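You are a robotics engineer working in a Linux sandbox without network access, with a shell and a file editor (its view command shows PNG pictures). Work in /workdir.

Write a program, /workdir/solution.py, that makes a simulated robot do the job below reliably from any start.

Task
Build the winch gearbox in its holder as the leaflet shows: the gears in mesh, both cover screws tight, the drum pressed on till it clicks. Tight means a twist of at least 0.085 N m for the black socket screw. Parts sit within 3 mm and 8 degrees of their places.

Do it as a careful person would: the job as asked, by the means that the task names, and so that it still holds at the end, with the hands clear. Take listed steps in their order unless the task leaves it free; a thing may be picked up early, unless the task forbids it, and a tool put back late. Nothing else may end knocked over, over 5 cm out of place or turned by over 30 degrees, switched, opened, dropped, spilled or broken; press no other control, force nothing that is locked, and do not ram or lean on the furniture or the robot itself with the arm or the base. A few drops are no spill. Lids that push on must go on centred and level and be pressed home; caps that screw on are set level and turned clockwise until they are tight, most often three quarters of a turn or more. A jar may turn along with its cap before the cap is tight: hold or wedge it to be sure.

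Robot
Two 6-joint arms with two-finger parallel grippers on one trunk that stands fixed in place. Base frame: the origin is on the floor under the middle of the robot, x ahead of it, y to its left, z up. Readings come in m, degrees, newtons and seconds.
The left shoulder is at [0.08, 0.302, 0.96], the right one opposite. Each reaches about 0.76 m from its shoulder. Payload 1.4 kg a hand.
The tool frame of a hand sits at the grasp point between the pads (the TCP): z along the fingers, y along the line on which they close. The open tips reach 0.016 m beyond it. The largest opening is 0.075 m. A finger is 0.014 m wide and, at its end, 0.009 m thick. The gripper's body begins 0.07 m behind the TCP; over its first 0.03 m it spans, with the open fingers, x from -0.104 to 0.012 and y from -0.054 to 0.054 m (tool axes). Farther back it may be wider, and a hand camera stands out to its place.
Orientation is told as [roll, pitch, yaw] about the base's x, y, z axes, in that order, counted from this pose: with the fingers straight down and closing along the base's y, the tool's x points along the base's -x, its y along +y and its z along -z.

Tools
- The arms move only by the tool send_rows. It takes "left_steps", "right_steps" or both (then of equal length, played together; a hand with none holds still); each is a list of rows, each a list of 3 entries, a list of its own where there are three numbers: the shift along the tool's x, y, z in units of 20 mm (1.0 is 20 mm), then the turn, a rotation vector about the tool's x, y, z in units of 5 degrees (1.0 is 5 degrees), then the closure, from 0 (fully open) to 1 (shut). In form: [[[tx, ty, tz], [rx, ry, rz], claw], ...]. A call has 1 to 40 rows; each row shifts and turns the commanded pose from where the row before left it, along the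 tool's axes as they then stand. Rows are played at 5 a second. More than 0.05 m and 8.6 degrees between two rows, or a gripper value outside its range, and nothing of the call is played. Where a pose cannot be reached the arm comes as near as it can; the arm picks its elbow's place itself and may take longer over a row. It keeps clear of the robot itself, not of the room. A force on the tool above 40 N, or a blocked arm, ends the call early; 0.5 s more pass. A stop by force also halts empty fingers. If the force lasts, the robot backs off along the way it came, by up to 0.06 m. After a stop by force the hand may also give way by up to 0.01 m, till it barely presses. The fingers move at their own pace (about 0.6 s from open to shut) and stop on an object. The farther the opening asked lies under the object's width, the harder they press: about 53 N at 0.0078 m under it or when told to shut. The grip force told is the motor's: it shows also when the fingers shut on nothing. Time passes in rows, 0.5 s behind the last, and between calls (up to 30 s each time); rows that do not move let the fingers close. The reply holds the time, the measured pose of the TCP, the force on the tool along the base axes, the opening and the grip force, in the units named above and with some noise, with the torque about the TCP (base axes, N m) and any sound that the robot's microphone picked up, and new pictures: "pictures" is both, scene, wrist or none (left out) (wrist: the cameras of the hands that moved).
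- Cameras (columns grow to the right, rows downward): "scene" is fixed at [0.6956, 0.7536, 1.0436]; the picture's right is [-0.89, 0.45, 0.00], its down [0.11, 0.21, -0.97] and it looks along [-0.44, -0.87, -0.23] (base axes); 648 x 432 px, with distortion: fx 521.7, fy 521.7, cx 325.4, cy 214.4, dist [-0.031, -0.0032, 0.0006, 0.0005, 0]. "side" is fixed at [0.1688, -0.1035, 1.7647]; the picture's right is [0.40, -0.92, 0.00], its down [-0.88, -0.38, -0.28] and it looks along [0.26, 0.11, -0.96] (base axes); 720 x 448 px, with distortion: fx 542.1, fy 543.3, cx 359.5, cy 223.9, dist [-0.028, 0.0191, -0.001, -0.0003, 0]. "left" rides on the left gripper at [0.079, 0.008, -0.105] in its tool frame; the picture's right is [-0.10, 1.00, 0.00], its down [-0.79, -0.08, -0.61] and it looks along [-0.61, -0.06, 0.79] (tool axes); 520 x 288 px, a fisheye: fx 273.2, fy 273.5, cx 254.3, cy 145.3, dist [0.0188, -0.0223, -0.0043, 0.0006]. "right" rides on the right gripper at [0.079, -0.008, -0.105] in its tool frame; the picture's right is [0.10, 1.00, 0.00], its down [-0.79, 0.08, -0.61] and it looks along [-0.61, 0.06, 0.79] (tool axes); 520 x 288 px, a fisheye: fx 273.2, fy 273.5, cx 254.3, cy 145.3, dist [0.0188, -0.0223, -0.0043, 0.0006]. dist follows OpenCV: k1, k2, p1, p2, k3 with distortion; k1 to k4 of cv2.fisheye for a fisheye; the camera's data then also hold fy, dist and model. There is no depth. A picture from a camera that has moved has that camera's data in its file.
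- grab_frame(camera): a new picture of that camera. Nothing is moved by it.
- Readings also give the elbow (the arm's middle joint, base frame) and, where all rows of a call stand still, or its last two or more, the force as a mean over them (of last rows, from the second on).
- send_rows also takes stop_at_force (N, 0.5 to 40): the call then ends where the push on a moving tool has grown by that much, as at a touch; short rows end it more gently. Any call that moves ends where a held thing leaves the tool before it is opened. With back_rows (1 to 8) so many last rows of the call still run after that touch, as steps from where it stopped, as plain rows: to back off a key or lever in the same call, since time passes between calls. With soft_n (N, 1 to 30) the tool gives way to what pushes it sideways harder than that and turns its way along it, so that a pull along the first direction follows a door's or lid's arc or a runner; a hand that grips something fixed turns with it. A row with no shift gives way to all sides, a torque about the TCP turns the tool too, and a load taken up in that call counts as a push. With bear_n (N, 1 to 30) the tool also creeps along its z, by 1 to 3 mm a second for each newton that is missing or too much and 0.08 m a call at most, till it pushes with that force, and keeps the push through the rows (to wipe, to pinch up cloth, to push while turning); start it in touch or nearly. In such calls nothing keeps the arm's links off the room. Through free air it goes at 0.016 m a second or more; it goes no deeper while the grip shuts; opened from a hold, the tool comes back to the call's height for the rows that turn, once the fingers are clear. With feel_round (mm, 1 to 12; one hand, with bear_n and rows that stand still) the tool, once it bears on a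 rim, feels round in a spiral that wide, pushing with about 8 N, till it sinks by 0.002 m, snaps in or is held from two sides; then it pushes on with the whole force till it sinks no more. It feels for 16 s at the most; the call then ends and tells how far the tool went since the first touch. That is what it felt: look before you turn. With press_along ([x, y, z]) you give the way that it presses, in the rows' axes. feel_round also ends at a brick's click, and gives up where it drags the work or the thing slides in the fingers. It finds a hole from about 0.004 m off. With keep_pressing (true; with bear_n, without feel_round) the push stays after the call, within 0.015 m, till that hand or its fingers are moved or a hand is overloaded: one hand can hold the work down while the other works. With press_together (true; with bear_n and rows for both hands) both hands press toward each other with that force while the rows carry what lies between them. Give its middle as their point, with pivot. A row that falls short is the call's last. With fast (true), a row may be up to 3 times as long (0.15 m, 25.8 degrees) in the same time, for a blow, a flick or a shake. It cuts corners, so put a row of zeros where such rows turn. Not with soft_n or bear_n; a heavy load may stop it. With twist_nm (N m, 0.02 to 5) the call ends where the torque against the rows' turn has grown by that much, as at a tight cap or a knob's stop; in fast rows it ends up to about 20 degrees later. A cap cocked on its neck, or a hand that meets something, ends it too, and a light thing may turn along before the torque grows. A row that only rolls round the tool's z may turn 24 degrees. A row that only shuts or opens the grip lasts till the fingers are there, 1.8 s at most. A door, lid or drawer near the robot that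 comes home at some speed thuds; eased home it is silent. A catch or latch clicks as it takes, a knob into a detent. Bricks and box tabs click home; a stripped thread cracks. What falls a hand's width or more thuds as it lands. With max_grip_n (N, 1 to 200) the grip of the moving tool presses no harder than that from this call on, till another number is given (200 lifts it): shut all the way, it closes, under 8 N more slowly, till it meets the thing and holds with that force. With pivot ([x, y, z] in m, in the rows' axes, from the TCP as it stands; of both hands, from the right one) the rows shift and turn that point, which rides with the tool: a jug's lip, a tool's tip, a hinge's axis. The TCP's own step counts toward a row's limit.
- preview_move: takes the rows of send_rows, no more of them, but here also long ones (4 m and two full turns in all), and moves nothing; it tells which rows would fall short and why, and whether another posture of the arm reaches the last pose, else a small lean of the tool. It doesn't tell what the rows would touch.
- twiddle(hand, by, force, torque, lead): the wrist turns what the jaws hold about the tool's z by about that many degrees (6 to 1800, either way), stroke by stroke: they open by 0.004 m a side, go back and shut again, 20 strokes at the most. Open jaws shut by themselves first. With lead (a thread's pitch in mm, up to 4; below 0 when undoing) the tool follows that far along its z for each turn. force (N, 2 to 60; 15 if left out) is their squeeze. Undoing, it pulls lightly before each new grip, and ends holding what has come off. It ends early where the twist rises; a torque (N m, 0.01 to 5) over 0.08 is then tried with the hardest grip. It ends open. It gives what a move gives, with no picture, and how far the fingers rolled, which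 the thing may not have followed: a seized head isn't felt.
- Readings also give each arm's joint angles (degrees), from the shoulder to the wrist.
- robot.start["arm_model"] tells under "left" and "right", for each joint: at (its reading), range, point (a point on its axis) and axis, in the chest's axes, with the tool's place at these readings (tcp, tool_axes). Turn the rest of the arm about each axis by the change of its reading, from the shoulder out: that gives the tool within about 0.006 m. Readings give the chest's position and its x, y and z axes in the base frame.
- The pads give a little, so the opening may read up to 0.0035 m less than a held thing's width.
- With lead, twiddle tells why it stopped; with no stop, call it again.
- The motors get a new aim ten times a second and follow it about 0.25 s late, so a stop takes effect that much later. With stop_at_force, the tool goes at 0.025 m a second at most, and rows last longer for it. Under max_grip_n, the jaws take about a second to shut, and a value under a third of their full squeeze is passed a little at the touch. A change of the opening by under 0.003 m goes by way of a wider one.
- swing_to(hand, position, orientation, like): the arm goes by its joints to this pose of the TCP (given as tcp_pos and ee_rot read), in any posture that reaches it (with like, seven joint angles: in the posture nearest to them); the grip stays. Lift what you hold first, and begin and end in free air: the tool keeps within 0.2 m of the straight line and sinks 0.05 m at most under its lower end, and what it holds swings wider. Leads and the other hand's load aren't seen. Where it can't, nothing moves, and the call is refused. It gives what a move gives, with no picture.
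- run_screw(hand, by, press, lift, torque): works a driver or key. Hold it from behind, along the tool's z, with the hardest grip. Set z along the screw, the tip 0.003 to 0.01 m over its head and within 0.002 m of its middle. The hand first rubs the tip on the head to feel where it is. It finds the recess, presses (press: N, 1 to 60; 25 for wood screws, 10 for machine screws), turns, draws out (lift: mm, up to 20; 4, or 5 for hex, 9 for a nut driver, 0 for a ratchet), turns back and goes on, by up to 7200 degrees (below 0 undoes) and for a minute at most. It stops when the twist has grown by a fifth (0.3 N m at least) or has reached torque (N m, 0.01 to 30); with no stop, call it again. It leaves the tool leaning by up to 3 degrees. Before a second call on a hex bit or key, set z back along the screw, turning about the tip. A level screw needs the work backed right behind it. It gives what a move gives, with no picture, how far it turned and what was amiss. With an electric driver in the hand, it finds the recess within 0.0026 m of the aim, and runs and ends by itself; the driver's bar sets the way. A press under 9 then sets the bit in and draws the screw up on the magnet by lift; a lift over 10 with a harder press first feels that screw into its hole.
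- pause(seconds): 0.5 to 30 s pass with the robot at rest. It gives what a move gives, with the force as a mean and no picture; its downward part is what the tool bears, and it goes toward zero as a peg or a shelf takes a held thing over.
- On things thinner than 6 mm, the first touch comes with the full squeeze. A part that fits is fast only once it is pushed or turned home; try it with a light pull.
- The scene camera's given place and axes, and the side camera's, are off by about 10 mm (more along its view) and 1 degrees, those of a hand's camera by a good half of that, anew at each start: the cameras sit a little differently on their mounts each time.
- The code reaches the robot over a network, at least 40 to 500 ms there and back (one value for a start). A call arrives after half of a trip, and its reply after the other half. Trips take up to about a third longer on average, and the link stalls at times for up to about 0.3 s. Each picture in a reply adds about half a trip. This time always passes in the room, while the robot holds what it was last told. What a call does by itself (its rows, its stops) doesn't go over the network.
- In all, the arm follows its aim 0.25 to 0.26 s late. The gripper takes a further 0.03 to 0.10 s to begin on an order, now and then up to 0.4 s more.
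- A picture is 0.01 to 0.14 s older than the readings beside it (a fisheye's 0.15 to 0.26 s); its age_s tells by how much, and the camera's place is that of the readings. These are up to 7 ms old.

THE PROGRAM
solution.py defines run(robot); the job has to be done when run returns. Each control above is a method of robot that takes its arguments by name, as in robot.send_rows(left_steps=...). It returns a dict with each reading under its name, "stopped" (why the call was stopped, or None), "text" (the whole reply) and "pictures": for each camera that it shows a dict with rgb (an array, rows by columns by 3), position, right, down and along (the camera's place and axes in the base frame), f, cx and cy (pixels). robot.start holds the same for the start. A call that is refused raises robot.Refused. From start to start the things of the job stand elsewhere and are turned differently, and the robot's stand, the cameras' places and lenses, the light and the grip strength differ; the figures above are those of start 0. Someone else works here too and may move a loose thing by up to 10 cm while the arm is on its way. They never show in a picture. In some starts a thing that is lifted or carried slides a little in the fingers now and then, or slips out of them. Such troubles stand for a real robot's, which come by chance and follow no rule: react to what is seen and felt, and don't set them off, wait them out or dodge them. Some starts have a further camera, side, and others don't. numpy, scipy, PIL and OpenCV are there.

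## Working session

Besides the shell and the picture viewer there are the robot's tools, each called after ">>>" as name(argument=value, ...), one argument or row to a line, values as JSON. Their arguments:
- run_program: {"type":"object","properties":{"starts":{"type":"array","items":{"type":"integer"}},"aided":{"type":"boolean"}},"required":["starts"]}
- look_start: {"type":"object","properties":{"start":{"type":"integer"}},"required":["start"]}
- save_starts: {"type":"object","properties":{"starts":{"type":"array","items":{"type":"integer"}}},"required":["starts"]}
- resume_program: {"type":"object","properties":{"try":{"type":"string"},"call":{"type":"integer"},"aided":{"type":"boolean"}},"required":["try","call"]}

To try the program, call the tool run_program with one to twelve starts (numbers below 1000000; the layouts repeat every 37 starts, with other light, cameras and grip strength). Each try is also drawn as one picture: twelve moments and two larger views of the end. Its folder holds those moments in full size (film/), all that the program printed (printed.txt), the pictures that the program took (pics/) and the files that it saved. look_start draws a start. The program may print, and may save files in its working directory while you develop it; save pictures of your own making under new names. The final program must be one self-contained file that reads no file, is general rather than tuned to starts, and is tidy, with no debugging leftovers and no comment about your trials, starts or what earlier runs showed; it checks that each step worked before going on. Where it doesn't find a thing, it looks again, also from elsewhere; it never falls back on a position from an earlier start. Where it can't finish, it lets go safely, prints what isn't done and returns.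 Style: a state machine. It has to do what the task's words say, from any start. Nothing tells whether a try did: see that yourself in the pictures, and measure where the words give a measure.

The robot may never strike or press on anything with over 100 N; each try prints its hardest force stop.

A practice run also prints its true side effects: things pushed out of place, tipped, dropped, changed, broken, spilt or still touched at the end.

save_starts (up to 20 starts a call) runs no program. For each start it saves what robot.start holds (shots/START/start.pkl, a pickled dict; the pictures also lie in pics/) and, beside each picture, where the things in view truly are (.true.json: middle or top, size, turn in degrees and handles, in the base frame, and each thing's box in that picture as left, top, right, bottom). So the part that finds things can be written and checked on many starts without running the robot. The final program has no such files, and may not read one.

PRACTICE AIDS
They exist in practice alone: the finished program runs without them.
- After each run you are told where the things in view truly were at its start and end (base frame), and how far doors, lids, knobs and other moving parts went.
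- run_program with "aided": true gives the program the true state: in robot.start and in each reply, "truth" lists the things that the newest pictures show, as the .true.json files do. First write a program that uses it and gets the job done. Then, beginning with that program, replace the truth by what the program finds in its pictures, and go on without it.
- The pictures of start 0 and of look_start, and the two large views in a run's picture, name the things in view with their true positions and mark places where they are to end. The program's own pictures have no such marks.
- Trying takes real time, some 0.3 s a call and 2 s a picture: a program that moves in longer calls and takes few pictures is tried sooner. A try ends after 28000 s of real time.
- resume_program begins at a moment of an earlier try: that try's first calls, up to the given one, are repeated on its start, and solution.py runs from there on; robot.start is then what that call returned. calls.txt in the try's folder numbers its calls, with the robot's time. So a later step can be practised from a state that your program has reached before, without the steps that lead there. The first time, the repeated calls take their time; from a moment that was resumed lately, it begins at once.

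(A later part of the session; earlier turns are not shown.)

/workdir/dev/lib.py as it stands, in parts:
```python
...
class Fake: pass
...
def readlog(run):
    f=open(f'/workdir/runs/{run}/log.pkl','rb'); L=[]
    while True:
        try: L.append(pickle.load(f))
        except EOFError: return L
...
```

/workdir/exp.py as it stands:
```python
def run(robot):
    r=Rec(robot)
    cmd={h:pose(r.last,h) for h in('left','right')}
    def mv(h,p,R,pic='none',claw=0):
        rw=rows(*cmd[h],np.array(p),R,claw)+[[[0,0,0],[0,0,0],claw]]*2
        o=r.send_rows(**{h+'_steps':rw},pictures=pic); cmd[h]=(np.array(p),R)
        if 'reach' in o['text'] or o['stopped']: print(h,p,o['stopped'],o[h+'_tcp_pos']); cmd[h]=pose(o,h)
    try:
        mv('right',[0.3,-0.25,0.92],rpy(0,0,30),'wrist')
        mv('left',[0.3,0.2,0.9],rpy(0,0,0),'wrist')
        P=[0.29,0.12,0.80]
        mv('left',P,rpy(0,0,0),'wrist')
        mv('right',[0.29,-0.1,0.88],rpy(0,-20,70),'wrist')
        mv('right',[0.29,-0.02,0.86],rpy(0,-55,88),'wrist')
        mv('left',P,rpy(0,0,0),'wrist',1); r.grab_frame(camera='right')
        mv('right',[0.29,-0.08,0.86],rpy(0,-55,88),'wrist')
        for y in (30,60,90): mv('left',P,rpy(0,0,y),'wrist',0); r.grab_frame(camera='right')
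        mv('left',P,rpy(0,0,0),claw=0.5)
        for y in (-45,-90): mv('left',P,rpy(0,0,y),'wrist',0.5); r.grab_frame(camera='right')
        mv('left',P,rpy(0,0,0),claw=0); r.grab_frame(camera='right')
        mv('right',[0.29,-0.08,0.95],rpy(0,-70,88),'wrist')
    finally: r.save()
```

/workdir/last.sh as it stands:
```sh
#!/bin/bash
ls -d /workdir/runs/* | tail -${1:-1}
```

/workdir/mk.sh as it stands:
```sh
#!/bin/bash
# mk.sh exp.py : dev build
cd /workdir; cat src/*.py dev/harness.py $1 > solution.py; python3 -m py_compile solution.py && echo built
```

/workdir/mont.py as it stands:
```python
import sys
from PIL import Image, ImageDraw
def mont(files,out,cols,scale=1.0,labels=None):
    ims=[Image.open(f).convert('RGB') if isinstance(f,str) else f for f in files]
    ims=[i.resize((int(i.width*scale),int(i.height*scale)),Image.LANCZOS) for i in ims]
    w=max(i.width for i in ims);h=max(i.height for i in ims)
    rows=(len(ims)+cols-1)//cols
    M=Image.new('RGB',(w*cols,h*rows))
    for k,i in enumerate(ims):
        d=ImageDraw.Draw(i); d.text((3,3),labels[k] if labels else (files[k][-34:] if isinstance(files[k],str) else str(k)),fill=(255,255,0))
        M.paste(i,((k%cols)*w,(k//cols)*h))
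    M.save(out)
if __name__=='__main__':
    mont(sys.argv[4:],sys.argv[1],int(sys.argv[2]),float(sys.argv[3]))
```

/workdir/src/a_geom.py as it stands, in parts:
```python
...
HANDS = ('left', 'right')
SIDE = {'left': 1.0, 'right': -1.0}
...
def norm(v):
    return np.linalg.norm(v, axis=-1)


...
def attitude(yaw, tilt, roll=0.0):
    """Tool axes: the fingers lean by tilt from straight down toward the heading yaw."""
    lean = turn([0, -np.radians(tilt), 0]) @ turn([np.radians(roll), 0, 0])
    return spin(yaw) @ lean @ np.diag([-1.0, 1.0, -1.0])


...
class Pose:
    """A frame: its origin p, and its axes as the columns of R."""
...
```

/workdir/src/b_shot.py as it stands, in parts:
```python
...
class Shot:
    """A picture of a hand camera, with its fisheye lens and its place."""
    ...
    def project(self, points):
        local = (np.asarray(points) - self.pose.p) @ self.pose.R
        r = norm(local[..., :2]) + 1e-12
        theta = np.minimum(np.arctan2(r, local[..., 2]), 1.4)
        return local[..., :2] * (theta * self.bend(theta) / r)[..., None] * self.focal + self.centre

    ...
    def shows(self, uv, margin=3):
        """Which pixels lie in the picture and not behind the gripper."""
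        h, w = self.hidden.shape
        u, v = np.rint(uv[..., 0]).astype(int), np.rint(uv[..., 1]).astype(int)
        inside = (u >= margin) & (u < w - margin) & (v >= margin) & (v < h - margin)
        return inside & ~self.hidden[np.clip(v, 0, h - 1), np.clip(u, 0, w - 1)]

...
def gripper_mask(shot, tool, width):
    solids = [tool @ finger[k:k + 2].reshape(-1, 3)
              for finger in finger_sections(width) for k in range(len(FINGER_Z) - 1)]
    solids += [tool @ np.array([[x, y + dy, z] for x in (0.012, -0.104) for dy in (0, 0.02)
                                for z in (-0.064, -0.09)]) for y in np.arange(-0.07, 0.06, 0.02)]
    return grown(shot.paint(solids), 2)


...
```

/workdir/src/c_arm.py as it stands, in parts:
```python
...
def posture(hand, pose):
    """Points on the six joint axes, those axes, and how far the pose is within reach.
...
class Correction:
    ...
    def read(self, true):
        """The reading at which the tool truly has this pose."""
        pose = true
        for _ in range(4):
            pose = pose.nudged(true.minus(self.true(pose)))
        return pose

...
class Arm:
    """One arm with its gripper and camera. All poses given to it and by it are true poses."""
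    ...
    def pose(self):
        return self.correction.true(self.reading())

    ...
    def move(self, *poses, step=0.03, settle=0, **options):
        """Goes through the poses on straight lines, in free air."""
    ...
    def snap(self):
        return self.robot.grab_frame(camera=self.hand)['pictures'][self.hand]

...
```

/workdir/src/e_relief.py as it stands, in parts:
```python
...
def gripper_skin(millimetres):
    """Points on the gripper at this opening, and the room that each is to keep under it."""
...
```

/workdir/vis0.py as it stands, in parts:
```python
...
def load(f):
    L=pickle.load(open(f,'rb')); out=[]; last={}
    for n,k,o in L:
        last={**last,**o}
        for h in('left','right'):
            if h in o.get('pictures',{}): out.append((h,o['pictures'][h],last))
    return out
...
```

```bash
cd /workdir && grep -v -E "held|gripped| at |STOP" $(./last.sh)/log.txt | sed 's/stopped in row.*/STOP/; s/np.float64//' | cut -c1-150 | sed 's/  */ /g' | head -90
```

```text
 111 187.3 [-0.9 -1.8 -7.7] [-3. 1. 6.] ([0.33, 0.088, 0.769], 4, -168.0)
 112 189.9 [ 0.3 -1.7 -8.3] [-3. 1. 9.] ([0.331, 0.088, 0.769], 4, -168.0)
 113 191.4 down [ 1.1 -2.5 6.4] [-0.7 0.6 4.2] ([0.331, 0.088, 0.769], 4, -168.0) STOP
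 114 194.9 mesh [ 1.5 -2.9 5.4] [-2.1 2. 9.5] ([0.332, 0.088, 0.769], 5, -167.0)
 115 196.4 down [ 1.8 -3.6 6.2] [ 2. -1.5 5.7] ([0.332, 0.088, 0.769], 6, -167.0) STOP
 119 200.5 seated short shaft [320.8 98.5 745.9] [ 0.2 -0.5] 0.53
 119 200.5 end [-0.3 -1.6 33.6] [-0.6 -0.6 -2.1] ([0.331, 0.089, 0.769], 0, -167.0)
 119 200.5 == checkpoint short shaft
 119 200.5 plan short shaft ((4.814634498845214), 'left', 10, -10, -50, 8, 12)
 130 220.1 case [320.3 60.5 740. ] 0.66
 130 220.1 == checkpoint hover short shaft
 135 227.9 [-0.8 0.2 -0.6] [0. 0. 1.] ([0.33, 0.06, 0.784], 0, -130.0)
 136 230.6 [-1.7 -0.5 -4.7] [ 2. -1. 0.] ([0.329, 0.059, 0.779], 0, -131.0)
 137 232.9 down [-0.8 -0.3 -1. ] [ 0. -0.3 3.6] ([0.33, 0.059, 0.769], 0, -131.0)
 141 236.9 seated short shaft [320.3 68.5 745.5] [ 0.5 -0.7] 0.58
 141 236.9 end [-0.4 -0.4 25.2] [-0.5 -0.7 -2.1] ([0.33, 0.059, 0.769], 0, -131.0)
 141 236.9 == checkpoint short shaft
 141 236.9 plan long shaft ((4.309228484203657), 'left', 10, -15, -45, 12, 12)
 154 258.6 case [320.2 60.5 740. ] 0.65
 154 258.6 == checkpoint hover long shaft
 159 266.5 [ 0.7 -2.9 -2.3] [-1. -1. 19.] ([0.331, 0.025, 0.79], 1, -119.0)
 160 269.1 [ 2.7 -0.6 -10.5] [-1. 0. 0.] ([0.331, 0.029, 0.78], 2, -120.0)
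 161 271.2 down [ 1.9 -1.4 0.7] [-1.2 -0.5 2.5] ([0.331, 0.029, 0.777], 2, -120.0) STOP
 165 275.2 seated long shaft [320.8 39. 747.6] [ 0.6 -1. ] 0.58
 165 275.2 end [ 1.1 -0.3 26.3] [ 0.1 -0.7 -2. ] ([0.33, 0.029, 0.777], 0, -120.0)
 165 275.2 == checkpoint long shaft
 165 275.2 plan spacer ((11.233028190865099), 'left', 25, -55, -70, 5, 2)
 176 293.5 case [320.6 60.5 740. ] 0.62
 176 293.5 shaft top [ 0.3 -0.6 65.5] 0.50
 176 293.5 == checkpoint hover spacer
 178 298.2 [ 3.8 -3.1 -0.3] [-0. 2. 4.] ([0.334, 0.026, 0.81], 1, 101.0)
 179 300.9 [-0.1 1.2 -6.9] [ 4. -3. -1.] ([0.331, 0.032, 0.802], 2, 102.0)
 180 306.0 down [ 0.9 -1.2 0.7] [-1.6 1.2 4.8] ([0.331, 0.029, 0.767], 1, 101.0)
 184 310.2 seated spacer [320.6 38.5 761.3] [0.6 0.5] 0.40
 184 310.2 end [ 0.6 0.6 26.5] [ 0.4 -0.3 -2.3] ([0.331, 0.029, 0.766], 0, 101.0)
 184 310.2 == checkpoint spacer
 184 310.2 plan orange gear ((9.550984675580162), 'right', 40, 65, 85, 12, 3)
 198 334.7 case [320.5 60.7 740. ] 0.31
 198 334.7 shaft top [-0.1 0.1 50.5] 0.23
 198 334.7 == checkpoint hover orange gear
 203 343.0 [2.9 4.1 0.8] [-0. 0. 4.] ([0.333, 0.066, 0.8], 3, 15.0)
 204 345.6 [3.9 5.5 0.5] [-1. -1. 2.] ([0.333, 0.068, 0.799], 4, 14.0)
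 205 348.4 [ 4.7 8. -0.4] [1. 2. 4.] ([0.333, 0.07, 0.798], 4, 14.0)
 206 350.9 [ 5.8 8.8 -1.6] [-2. -2. 6.] ([0.336, 0.07, 0.798], 5, 14.0)
 207 353.5 [ 4.1 7.7 -4.5] [-3. -0. 4.] ([0.333, 0.07, 0.795], 6, 14.0)
 208 355.7 down [ 5.4 13.7 22.7] [-2.4 -2.4 1.5] ([0.335, 0.074, 0.792], 8, 14.0) STOP
 209 359.1 mesh [ 8.4 12.8 20.8] [ 1. -1.4 4.2] ([0.34, 0.073, 0.791], 4, 13.0)
 210 360.9 down [ 9.5 12.8 20.9] [-0.1 -2.2 2.7] ([0.341, 0.073, 0.79], 4, 13.0) STOP
 214 365.0 seated orange gear [320.4 68.7 765.6] [-0.3 0.4] 0.19
 214 365.0 end [ 8.8 11.5 47.8] [-0.5 -0.1 -2.4] ([0.343, 0.073, 0.79], 2, 16.0)
 214 365.0 == checkpoint orange gear
 214 365.0 plan pinion ((14.052649922117226), 'left', 10, -15, -90, 12, 1)
 226 388.0 case [320.4 60.6 740. ] 0.53
 226 388.0 shaft top [-0.4 -0.1 50.5] 0.23
 226 388.0 == checkpoint hover pinion
 231 396.3 [ 0.8 -0. -0.2] [-1. -1. 2.] ([0.33, 0.088, 0.799], 0, -153.0)
 232 399.1 [ 2.1 -0.8 -3.6] [-3. 2. 2.] ([0.332, 0.088, 0.795], 1, -153.0)
 233 400.9 down [ 1.9 -1.1 24.2] [ 2.3 -0.9 1.6] ([0.332, 0.088, 0.794], 1, -153.0) STOP
 234 404.4 mesh [-0.7 0.3 20.1] [ 2.3 -2.3 -0.9] ([0.329, 0.089, 0.79], 1, -153.0)
 235 407.1 down [ 1.4 2.6 12.5] [-1.7 2.3 1.5] ([0.332, 0.092, 0.782], 1, -152.0) STOP
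 239 410.9 seated pinion [320.4 98.7 761.1] [0.6 0.4] 0.25
 239 410.9 end [ 2. 1.1 39.9] [ 0.1 -0.3 -1.7] ([0.329, 0.093, 0.778], 13, -155.0)
 239 410.9 == checkpoint pinion
 239 410.9 plan blue gear ((4.969972480015756), 'left', 10, -40, -70, 8, 12)
 252 432.8 case [320.6 60.5 740. ] 0.34
 252 432.8 shaft top [-0.3 -0.1 65.5] 0.41
 252 432.8 == checkpoint hover blue gear
 257 441.1 [ 0. 0.2 -0.7] [ 0. -1. 2.] ([0.331, 0.029, 0.808], 0, 156.0)
 258 443.7 [-0.9 0.3 -4.2] [-2. 3. -0.] ([0.329, 0.028, 0.804], 1, 155.0)
 259 448.4 down [-1.6 -0.7 2.2] [ 1.5 -0.3 3. ] ([0.329, 0.028, 0.775], 0, 155.0) STOP
 263 452.2 seated blue gear [320.8 38.6 770. ] [-1.5 -0.1] 0.28
 263 452.2 end [-1.9 1.6 28.1] [-0.3 0. -1.6] ([0.329, 0.028, 0.775], 0, 155.0)
 263 452.2 == checkpoint blue gear
```

```bash
cd /workdir && cat > /tmp/t.py <<'EOF'
exec(open('/workdir/dev/lib.py').read())
L=readlog('021_start0')
def show(a,b):
  for i,(n,kw,o) in enumerate(L):
    if a<=i+106<=b and n=='send_rows':
        h='left' if 'left_steps' in kw else 'right'; rows=kw[h+'_steps']
        r,p,y=o[h+'_ee_rot']; R=attitude(y,-p,r)
        d=R@np.sum([x[0] for x in rows],0)*20
        T=[(t['name'][:6],t['centre'],t['tilt']) for t in o.get('truth',[]) if abs(t['centre'][0]-.333)<.012 and t['centre'][2]>.765 and t['centre'][1]>.04]
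        print(i+106,len(rows),'cmd',d.round(1),'read',np.round(np.array(o[h+'_tcp_pos'])*1e3,1),o[h+'_ee_rot'],o[h+'_wrist_force'],T[:3])
show(106,112); show(154,160); show(190,204)
EOF
python3 /tmp/t.py | cut -c1-230; grep -E "held| at " runs/021_start0/log.txt | sed -n '14,19p' | cut -c1-160; ls runs/021_start0/my_* | xargs -n1 basename | tr '\n' ' '
```

```text
107 2 cmd [ 0.3  1.6 -4. ] read [330.6  79.8 821.3] [1.0, -13.0, -86.3] [-1.1, 1.0, 1.4] [('short ', [0.331, 0.089, 0.784], 1)]
108 1 cmd [-0.4  0.2 -4.5] read [330.2  79.4 819.9] [1.0, -13.0, -86.4] [-0.7, 0.4, 10.5] [('short ', [0.331, 0.089, 0.783], 1)]
109 1 cmd [-0.1  0.5 -3.4] read [330.9  80.  818.9] [0.7, -13.0, -86.1] [-3.4, 1.5, 16.4] [('short ', [0.331, 0.089, 0.783], 1)]
110 1 cmd [-0.6  0.  -2.6] read [331.5  78.  818.3] [1.0, -13.8, -86.3] [-1.4, -1.2, 22.0] [('short ', [0.332, 0.088, 0.783], 4)]
111 3 cmd [-1.4  1.9 -7.2] read [329.3  78.6 806.1] [0.5, -13.8, -86.6] [-3.0, 0.7, 6.1] [('short ', [0.33, 0.088, 0.769], 4)]
112 8 cmd [-0.1  0.1 -1.5] read [330.3  78.6 805.5] [0.7, -13.7, -87.3] [-2.7, 0.7, 9.2] [('short ', [0.331, 0.088, 0.769], 4)]
155 2 cmd [ 0.6  0.1 -3.6] read [327.8  20.2 831. ] [-1.4, -12.1, -46.0] [1.7, -1.9, 12.9] [('short ', [0.331, 0.089, 0.769], 0), ('short ', [0.33, 0.059, 0.769], 0)]
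156 1 cmd [ 1.6  0.5 -2.4] read [328.9  20.6 830.2] [-1.6, -12.2, -45.9] [0.7, -2.0, 15.3] [('short ', [0.331, 0.089, 0.769], 0), ('short ', [0.33, 0.059, 0.769], 0)]
157 1 cmd [ 0.7  0.1 -1.8] read [328.8  20.1 829.5] [-1.7, -12.3, -45.9] [-1.6, -2.1, 16.1] [('short ', [0.331, 0.089, 0.769], 0), ('short ', [0.33, 0.059, 0.769], 0)]
158 1 cmd [ 0.8  0.5 -1.2] read [329.3  19.9 829. ] [-1.8, -12.4, -46.0] [-1.5, -0.2, 18.1] [('short ', [0.331, 0.089, 0.769], 0), ('short ', [0.33, 0.059, 0.769], 0)]
159 3 cmd [ 0.5  0.8 -5.6] read [330.6  18.5 823.9] [-1.6, -12.8, -45.9] [-0.9, -0.8, 18.7] [('short ', [0.331, 0.089, 0.769], 0), ('short ', [0.33, 0.059, 0.769], 0)]
160 8 cmd [-0.2  0.  -0. ] read [331.9  20.2 815.6] [-0.8, -12.9, -46.8] [-1.4, 0.5, 0.0] [('short ', [0.331, 0.089, 0.769], 0), ('short ', [0.33, 0.059, 0.769], 0)]
190 1 cmd [-0.1  0.3  1.4] read [563.3  21.8 768.2] [1.3, -41.1, 65.9] [1.7, 0.8, -0.2] [('short ', [0.331, 0.089, 0.769], 0), ('short ', [0.33, 0.059, 0.769], 0)]
191 1 cmd [-0.1  0.4  1.3] read [562.4  22.1 768.6] [1.4, -41.2, 66.0] [3.2, 2.0, -2.2] [('short ', [0.331, 0.089, 0.769], 0), ('short ', [0.33, 0.059, 0.769], 0)]
193 2 cmd [0. 0. 0.] read [563.   22.8 769.7] [1.3, -41.5, 66.2] [-1.8, -0.6, 0.0] [('short ', [0.331, 0.089, 0.769], 0), ('short ', [0.33, 0.059, 0.769], 0)]
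194 4 cmd [ 0.3 -0.  30. ] read [562.7  22.3 798.5] [1.4, -41.4, 66.1] [4.3, 2.0, -2.3] [('short ', [0.331, 0.089, 0.769], 0), ('short ', [0.33, 0.059, 0.769], 0)]
196 13 cmd [-233.8  -22.8   29.4] read [326.9  49.6 832.9] [1.3, -42.6, 86.6] [-0.1, -1.0, 0.9] [('short ', [0.331, 0.089, 0.769], 0), ('short ', [0.33, 0.059, 0.769], 0), ('orange', [0.328, 0.061, 0.815], 2)]
199 5 cmd [  0.2  -0.5 -14.9] read [329.1  48.9 818.1] [1.4, -43.0, 86.0] [-0.2, -0.5, 1.7] [('short ', [0.331, 0.089, 0.769], 0), ('short ', [0.33, 0.059, 0.769], 1), ('orange', [0.33, 0.062, 0.8], 2)]
200 1 cmd [-0.5  0.3  0.1] read [328.5  49.7 818.3] [1.3, -43.1, 86.1] [-0.6, -0.4, 1.0] [('short ', [0.331, 0.089, 0.769], 0), ('short ', [0.33, 0.059, 0.769], 1), ('orange', [0.33, 0.062, 0.8], 2)]
201 1 cmd [-0.1 -0.4 -0. ] read [328.1  49.9 818.4] [1.7, -43.1, 85.6] [-1.3, -2.2, 1.2] [('short ', [0.331, 0.089, 0.769], 0), ('short ', [0.33, 0.059, 0.769], 1), ('orange', [0.33, 0.062, 0.8], 2)]
202 1 cmd [ 0.3 -0.5 -0.1] read [328.7  49.7 818.2] [1.7, -43.1, 85.6] [-2.1, -0.6, 1.6] [('short ', [0.331, 0.089, 0.769], 0), ('short ', [0.33, 0.059, 0.769], 2), ('orange', [0.33, 0.062, 0.8], 2)]
203 3 cmd [-0.2 -0.4 -4.5] read [331.   52.8 817.1] [0.8, -44.2, 86.2] [-0.1, 0.2, 4.1] [('short ', [0.331, 0.089, 0.769], 0), ('short ', [0.332, 0.061, 0.769], 9), ('orange', [0.333, 0.066, 0.8], 3)]
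204 8 cmd [ 0.1  0.6 -2. ] read [331.9  54.  816.7] [0.8, -44.6, 85.9] [-1.4, -0.6, 2.4] [('short ', [0.331, 0.089, 0.769], 0), ('short ', [0.332, 0.062, 0.769], 15), ('orange', [0.333, 0.068, 0.799], 4)]
 192  326.6 orange gear at [557.2  40.9 740. ] 0.35 True tool off [-0.2  0.3  0.  -1.7 -1.  -2.9]
 195  330.5 held lifted 0.31 moved [ 0.   1.1 -0.  -0.4  0.1 -0.5] part [556.1  41.7 769.2] axis [0.5 1.1] True
 197  334.7 held  0.44 moved [-0.   0.3  0.  -0.2 -0.1 -1. ] part [318.3  69.2 806.2] axis [-0.3  0.5] True
 211  360.9 held down 0.39 moved [ 0.  -0.7 -0.   0.4 -0.1 -0.2] part [330.7  80.3 781.7] axis [-0.9 -0.5] True
 220  379.4 pinion at [416.1 160.7 740. ] 0.48 True tool off [-0.4 -0.1  0.1  0.4  1.2  0.2]
 223  383.4 held lifted 0.37 moved [-0.  -0.9  0.   0.9 -0.1  0.1] part [414.8 162.7 766.7] axis [-0.8  0.1] True
my_0116_0.png my_0119_1.png my_0124_2.png my_0127_3.png my_0129_4.png my_0138_5.png my_0141_6.png my_0148_7.png my_0151_8.png my_0153_9.png my_0162_10.png my_0165_11.png my_0170_12.png my_0173_13.png my_0175_14.png my_0176_15.png my_0181_16.png my_0184_17.png my_0192_18.png my_0195_19.png my_0197_20.png my_0198_21.png my_0211_22.png my_0214_23.png my_0220_24.png my_0223_25.png my_0225_26.png my_0226_27.png my_0236_28.png my_0239_29.png my_0246_30.png my_0249_31.png my_0251_32.png my_0252_33.png my_0260_34.png my_0263_35.png 
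```

```bash
cd /workdir && sed -i '$d' /tmp/t.py && sed -i "s/and t\['centre'\]\[1\]>.04//" /tmp/t.py && echo "show(172,180); show(254,258)" >> /tmp/t.py && python3 /tmp/t.py | sed "s/('short ', [^)]*), //g" | cut -c1-200; cd runs/021_start0; python3 ../../mont.py /tmp/m.png 4 1 my_0153_9.png my_0175_14.png my_0176_15.png my_0192_18.png my_0197_20.png my_0198_21.png my_0251_32.png my_0252_33.png
```

```text
172 4 cmd [ 0.1  0.3 30.2] read [573.4 106.9 788.8] [0.9, -27.2, -57.2] [0.4, 0.1, -2.3] [('long s', [0.33, 0.029, 0.777], 0)]
174 14 cmd [-254.1  -44.4   51.6] read [326.8  25.4 843.1] [0.2, -26.6, -72.0] [1.2, 0.4, 2.5] [('long s', [0.33, 0.029, 0.777], 0)]
177 4 cmd [  0.5   0.3 -12.3] read [327.7  25.3 830.7] [0.4, -26.2, -71.9] [-0.3, -0.1, 1.2] [('long s', [0.33, 0.029, 0.777], 0)]
178 3 cmd [ 0.2 -0.4 -4.5] read [331.4  22.2 828.7] [0.9, -27.2, -71.8] [-0.5, 1.5, 3.8] [('long s', [0.332, 0.027, 0.777], 6)]
179 8 cmd [ 0.  -0.3 -2.1] read [327.8  26.2 821.9] [0.1, -26.2, -71.5] [3.5, -3.3, -1.0] [('long s', [0.331, 0.03, 0.777], 4)]
180 21 cmd [ -0.1  -0.9 -40.6] read [328.4  24.2 785.1] [0.2, -26.6, -71.4] [-1.6, 1.2, 4.8] [('long s', [0.331, 0.03, 0.777], 2)]
254 1 cmd [-0.1  0.6  0.5] read [328.6  22.  825.2] [-0.4, -12.4, -71.0] [0.0, -1.7, 0.1] [('long s', [0.331, 0.029, 0.777], 0)]
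255 1 cmd [-0.1 -0.   0.9] read [328.6  22.1 825.1] [-0.4, -12.4, -71.0] [0.0, -0.3, -0.5] [('long s', [0.331, 0.029, 0.777], 0)]
256 1 cmd [-0.1 -0.1  0.9] read [328.5  21.4 825.6] [-0.4, -12.4, -71.3] [-1.0, 0.9, -0.1] [('long s', [0.331, 0.029, 0.777], 0)]
257 3 cmd [-0.1  0.6 -3.9] read [328.5  22.1 823.7] [-0.4, -12.3, -71.3] [0.1, -1.0, 1.5] [('long s', [0.331, 0.029, 0.777], 0)]
258 8 cmd [-0.1 -0.  -2.4] read [327.6  22.2 820.2] [-0.6, -12.3, -71.6] [-2.0, 2.9, -0.2] [('long s', [0.33, 0.028, 0.777], 2)]
```

View /tmp/m.png

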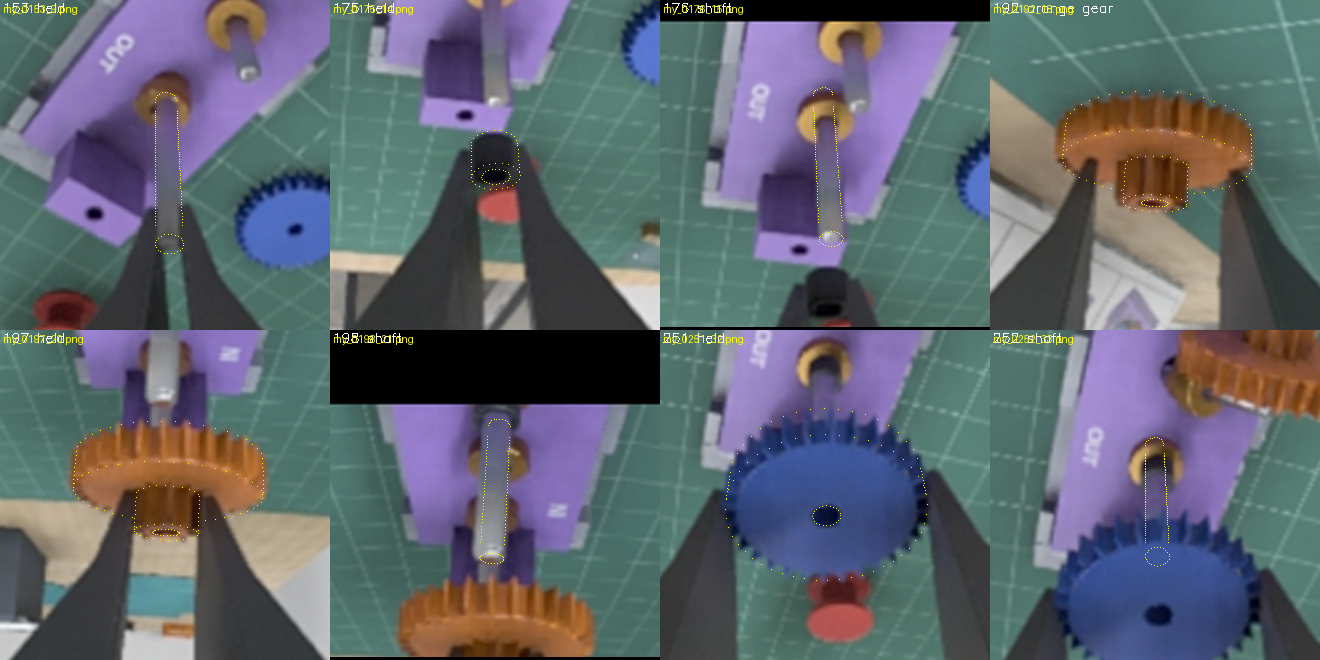

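```bash
cd /workdir
cat > /tmp/cov.py <<'EOF'
exec(open('/workdir/dev/lib.py').read())
d=pickle.load(open('/workdir/shots/0/start.pkl','rb')); r=Fake(); r.start=d
X,Y=np.meshgrid(np.arange(.17,.73,.01),np.arange(-.34,.45,.01),indexing='ij'); P=np.stack([X,Y,X*0+.745],-1).reshape(-1,3)
P=P[np.minimum(norm(P[:,:2]-[.06,.3]),norm(P[:,:2]-[.06,-.3]))<.71]
C=[]
for h in HANDS:
    a=Arm(r,h); s=Shot(d['pictures'][h],a.nominal); s.hidden=gripper_mask(s,Pose([0,0,0]),.075)
    skin=gripper_skin(75)[0][::5]
    for x in np.arange(.2,.56,.05):
      for y in np.arange(-.05,.46,.05):
        for z in (.87,.9):
          for yaw in (-60,-30,0,30):
            for tilt in (-25,-15,0,15):
                T=Pose([x,y*SIDE[h],z],attitude(yaw*SIDE[h],tilt))
                if posture(h,T)[2]<.025: continue
                k=T@skin
                if k[:,2].min()<.852 or (k[:,0]-(k[:,2]-.74)*.6).max()>.53: continue
                s.pose=T@a.nominal; uv=s.project(P); v=P-s.pose.p; dist=norm(v); steep=-v[:,2]/dist
                ok=s.shows(uv,10)&s.shows(uv+[8,0])&s.shows(uv-[8,0])&s.shows(uv+[0,8])
                q=ok*np.clip((.42-dist)/.16,0,1)*np.clip((steep-.4)/.25,0,1)
                C.append(((h,round(x,2),round(y,2),z,yaw,tilt),q))
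Q=np.array([c[1] for c in C]); print(Q.shape)
for N in (10,12):
  sel=[]
  f=lambda tot:(1-np.exp(-tot*1.3)).sum(-1)
  for it in range(N*4):
    if len(sel)==N: sel.pop(0)
    tot=Q[sel].sum(0) if sel else 0*Q[0]
    sel.append(int(np.argmax(f(tot+Q))))
  tot=Q[sel].sum(0); print(N,np.percentile(tot,[0,2,10,50]),np.percentile((Q[sel]>.1).sum(0),[0,2,10,50]))
  for i in sorted(sel): print([v if isinstance(v,str) else float(v) for v in C[i][0]])
EOF
python3 /tmp/cov.py
```

```text
(3000, 4414)
10 [0.     0.3646 0.6711 1.5812] [0. 1. 1. 2.]
['left', 0.25, 0.2, 0.87, 0.0, -15.0]
['left', 0.35, 0.15, 0.87, 0.0, -15.0]
['left', 0.4, 0.3, 0.87, -60.0, -25.0]
['left', 0.5, 0.2, 0.87, 30.0, 0.0]
['left', 0.5, 0.25, 0.87, -30.0, 0.0]
['left', 0.55, 0.2, 0.87, -30.0, 15.0]
['right', 0.25, 0.1, 0.87, 0.0, -15.0]
['right', 0.45, 0.1, 0.87, 30.0, 0.0]
['right', 0.45, 0.25, 0.87, -60.0, 0.0]
['right', 0.55, 0.2, 0.87, 30.0, 15.0]
12 [0.14   0.4817 0.9389 1.7889] [1. 1. 2. 3.]
['left', 0.25, -0.05, 0.87, 0.0, -15.0]
['left', 0.25, 0.25, 0.87, 0.0, -15.0]
['left', 0.35, 0.2, 0.87, 30.0, -15.0]
['left', 0.45, 0.35, 0.87, -60.0, -15.0]
['left', 0.5, 0.2, 0.87, 30.0, 0.0]
['left', 0.5, 0.25, 0.87, -30.0, 0.0]
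['left', 0.55, 0.2, 0.87, 30.0, 15.0]
['right', 0.25, 0.15, 0.87, 0.0, -15.0]
['right', 0.45, 0.05, 0.87, 30.0, 0.0]
['right', 0.45, 0.3, 0.87, -60.0, -15.0]
['right', 0.5, 0.2, 0.87, -60.0, 0.0]
['right', 0.55, 0.2, 0.87, 30.0, 15.0]
```

```bash
cd /workdir && cat > ex/e13.py <<'EOF'
SURVEY = ((.24, .06, .88, -10, -15), (.36, .06, .87, -15, -10), (.48, .11, .88, -15, 15), (.49, .25, .88, 25, 5), (.44, .32, .87, -60, -15), (.35, .20, .87, 30, -15), (.25, .25, .88, 0, -15))
def dev_main(robot):
    for h in HANDS:
        a = Arm(robot, h); s = SIDE[h]
        for x, y, z, yaw, tilt in SURVEY:
            a.move(Pose([x, y * s, z], attitude(yaw * s, tilt)), step=.04); a.snap()
        a.move(Pose([.28, .33 * s, .93], attitude(0, 0)))
EOF
./mk.sh "ex/e13.py"
```

```text
built
```

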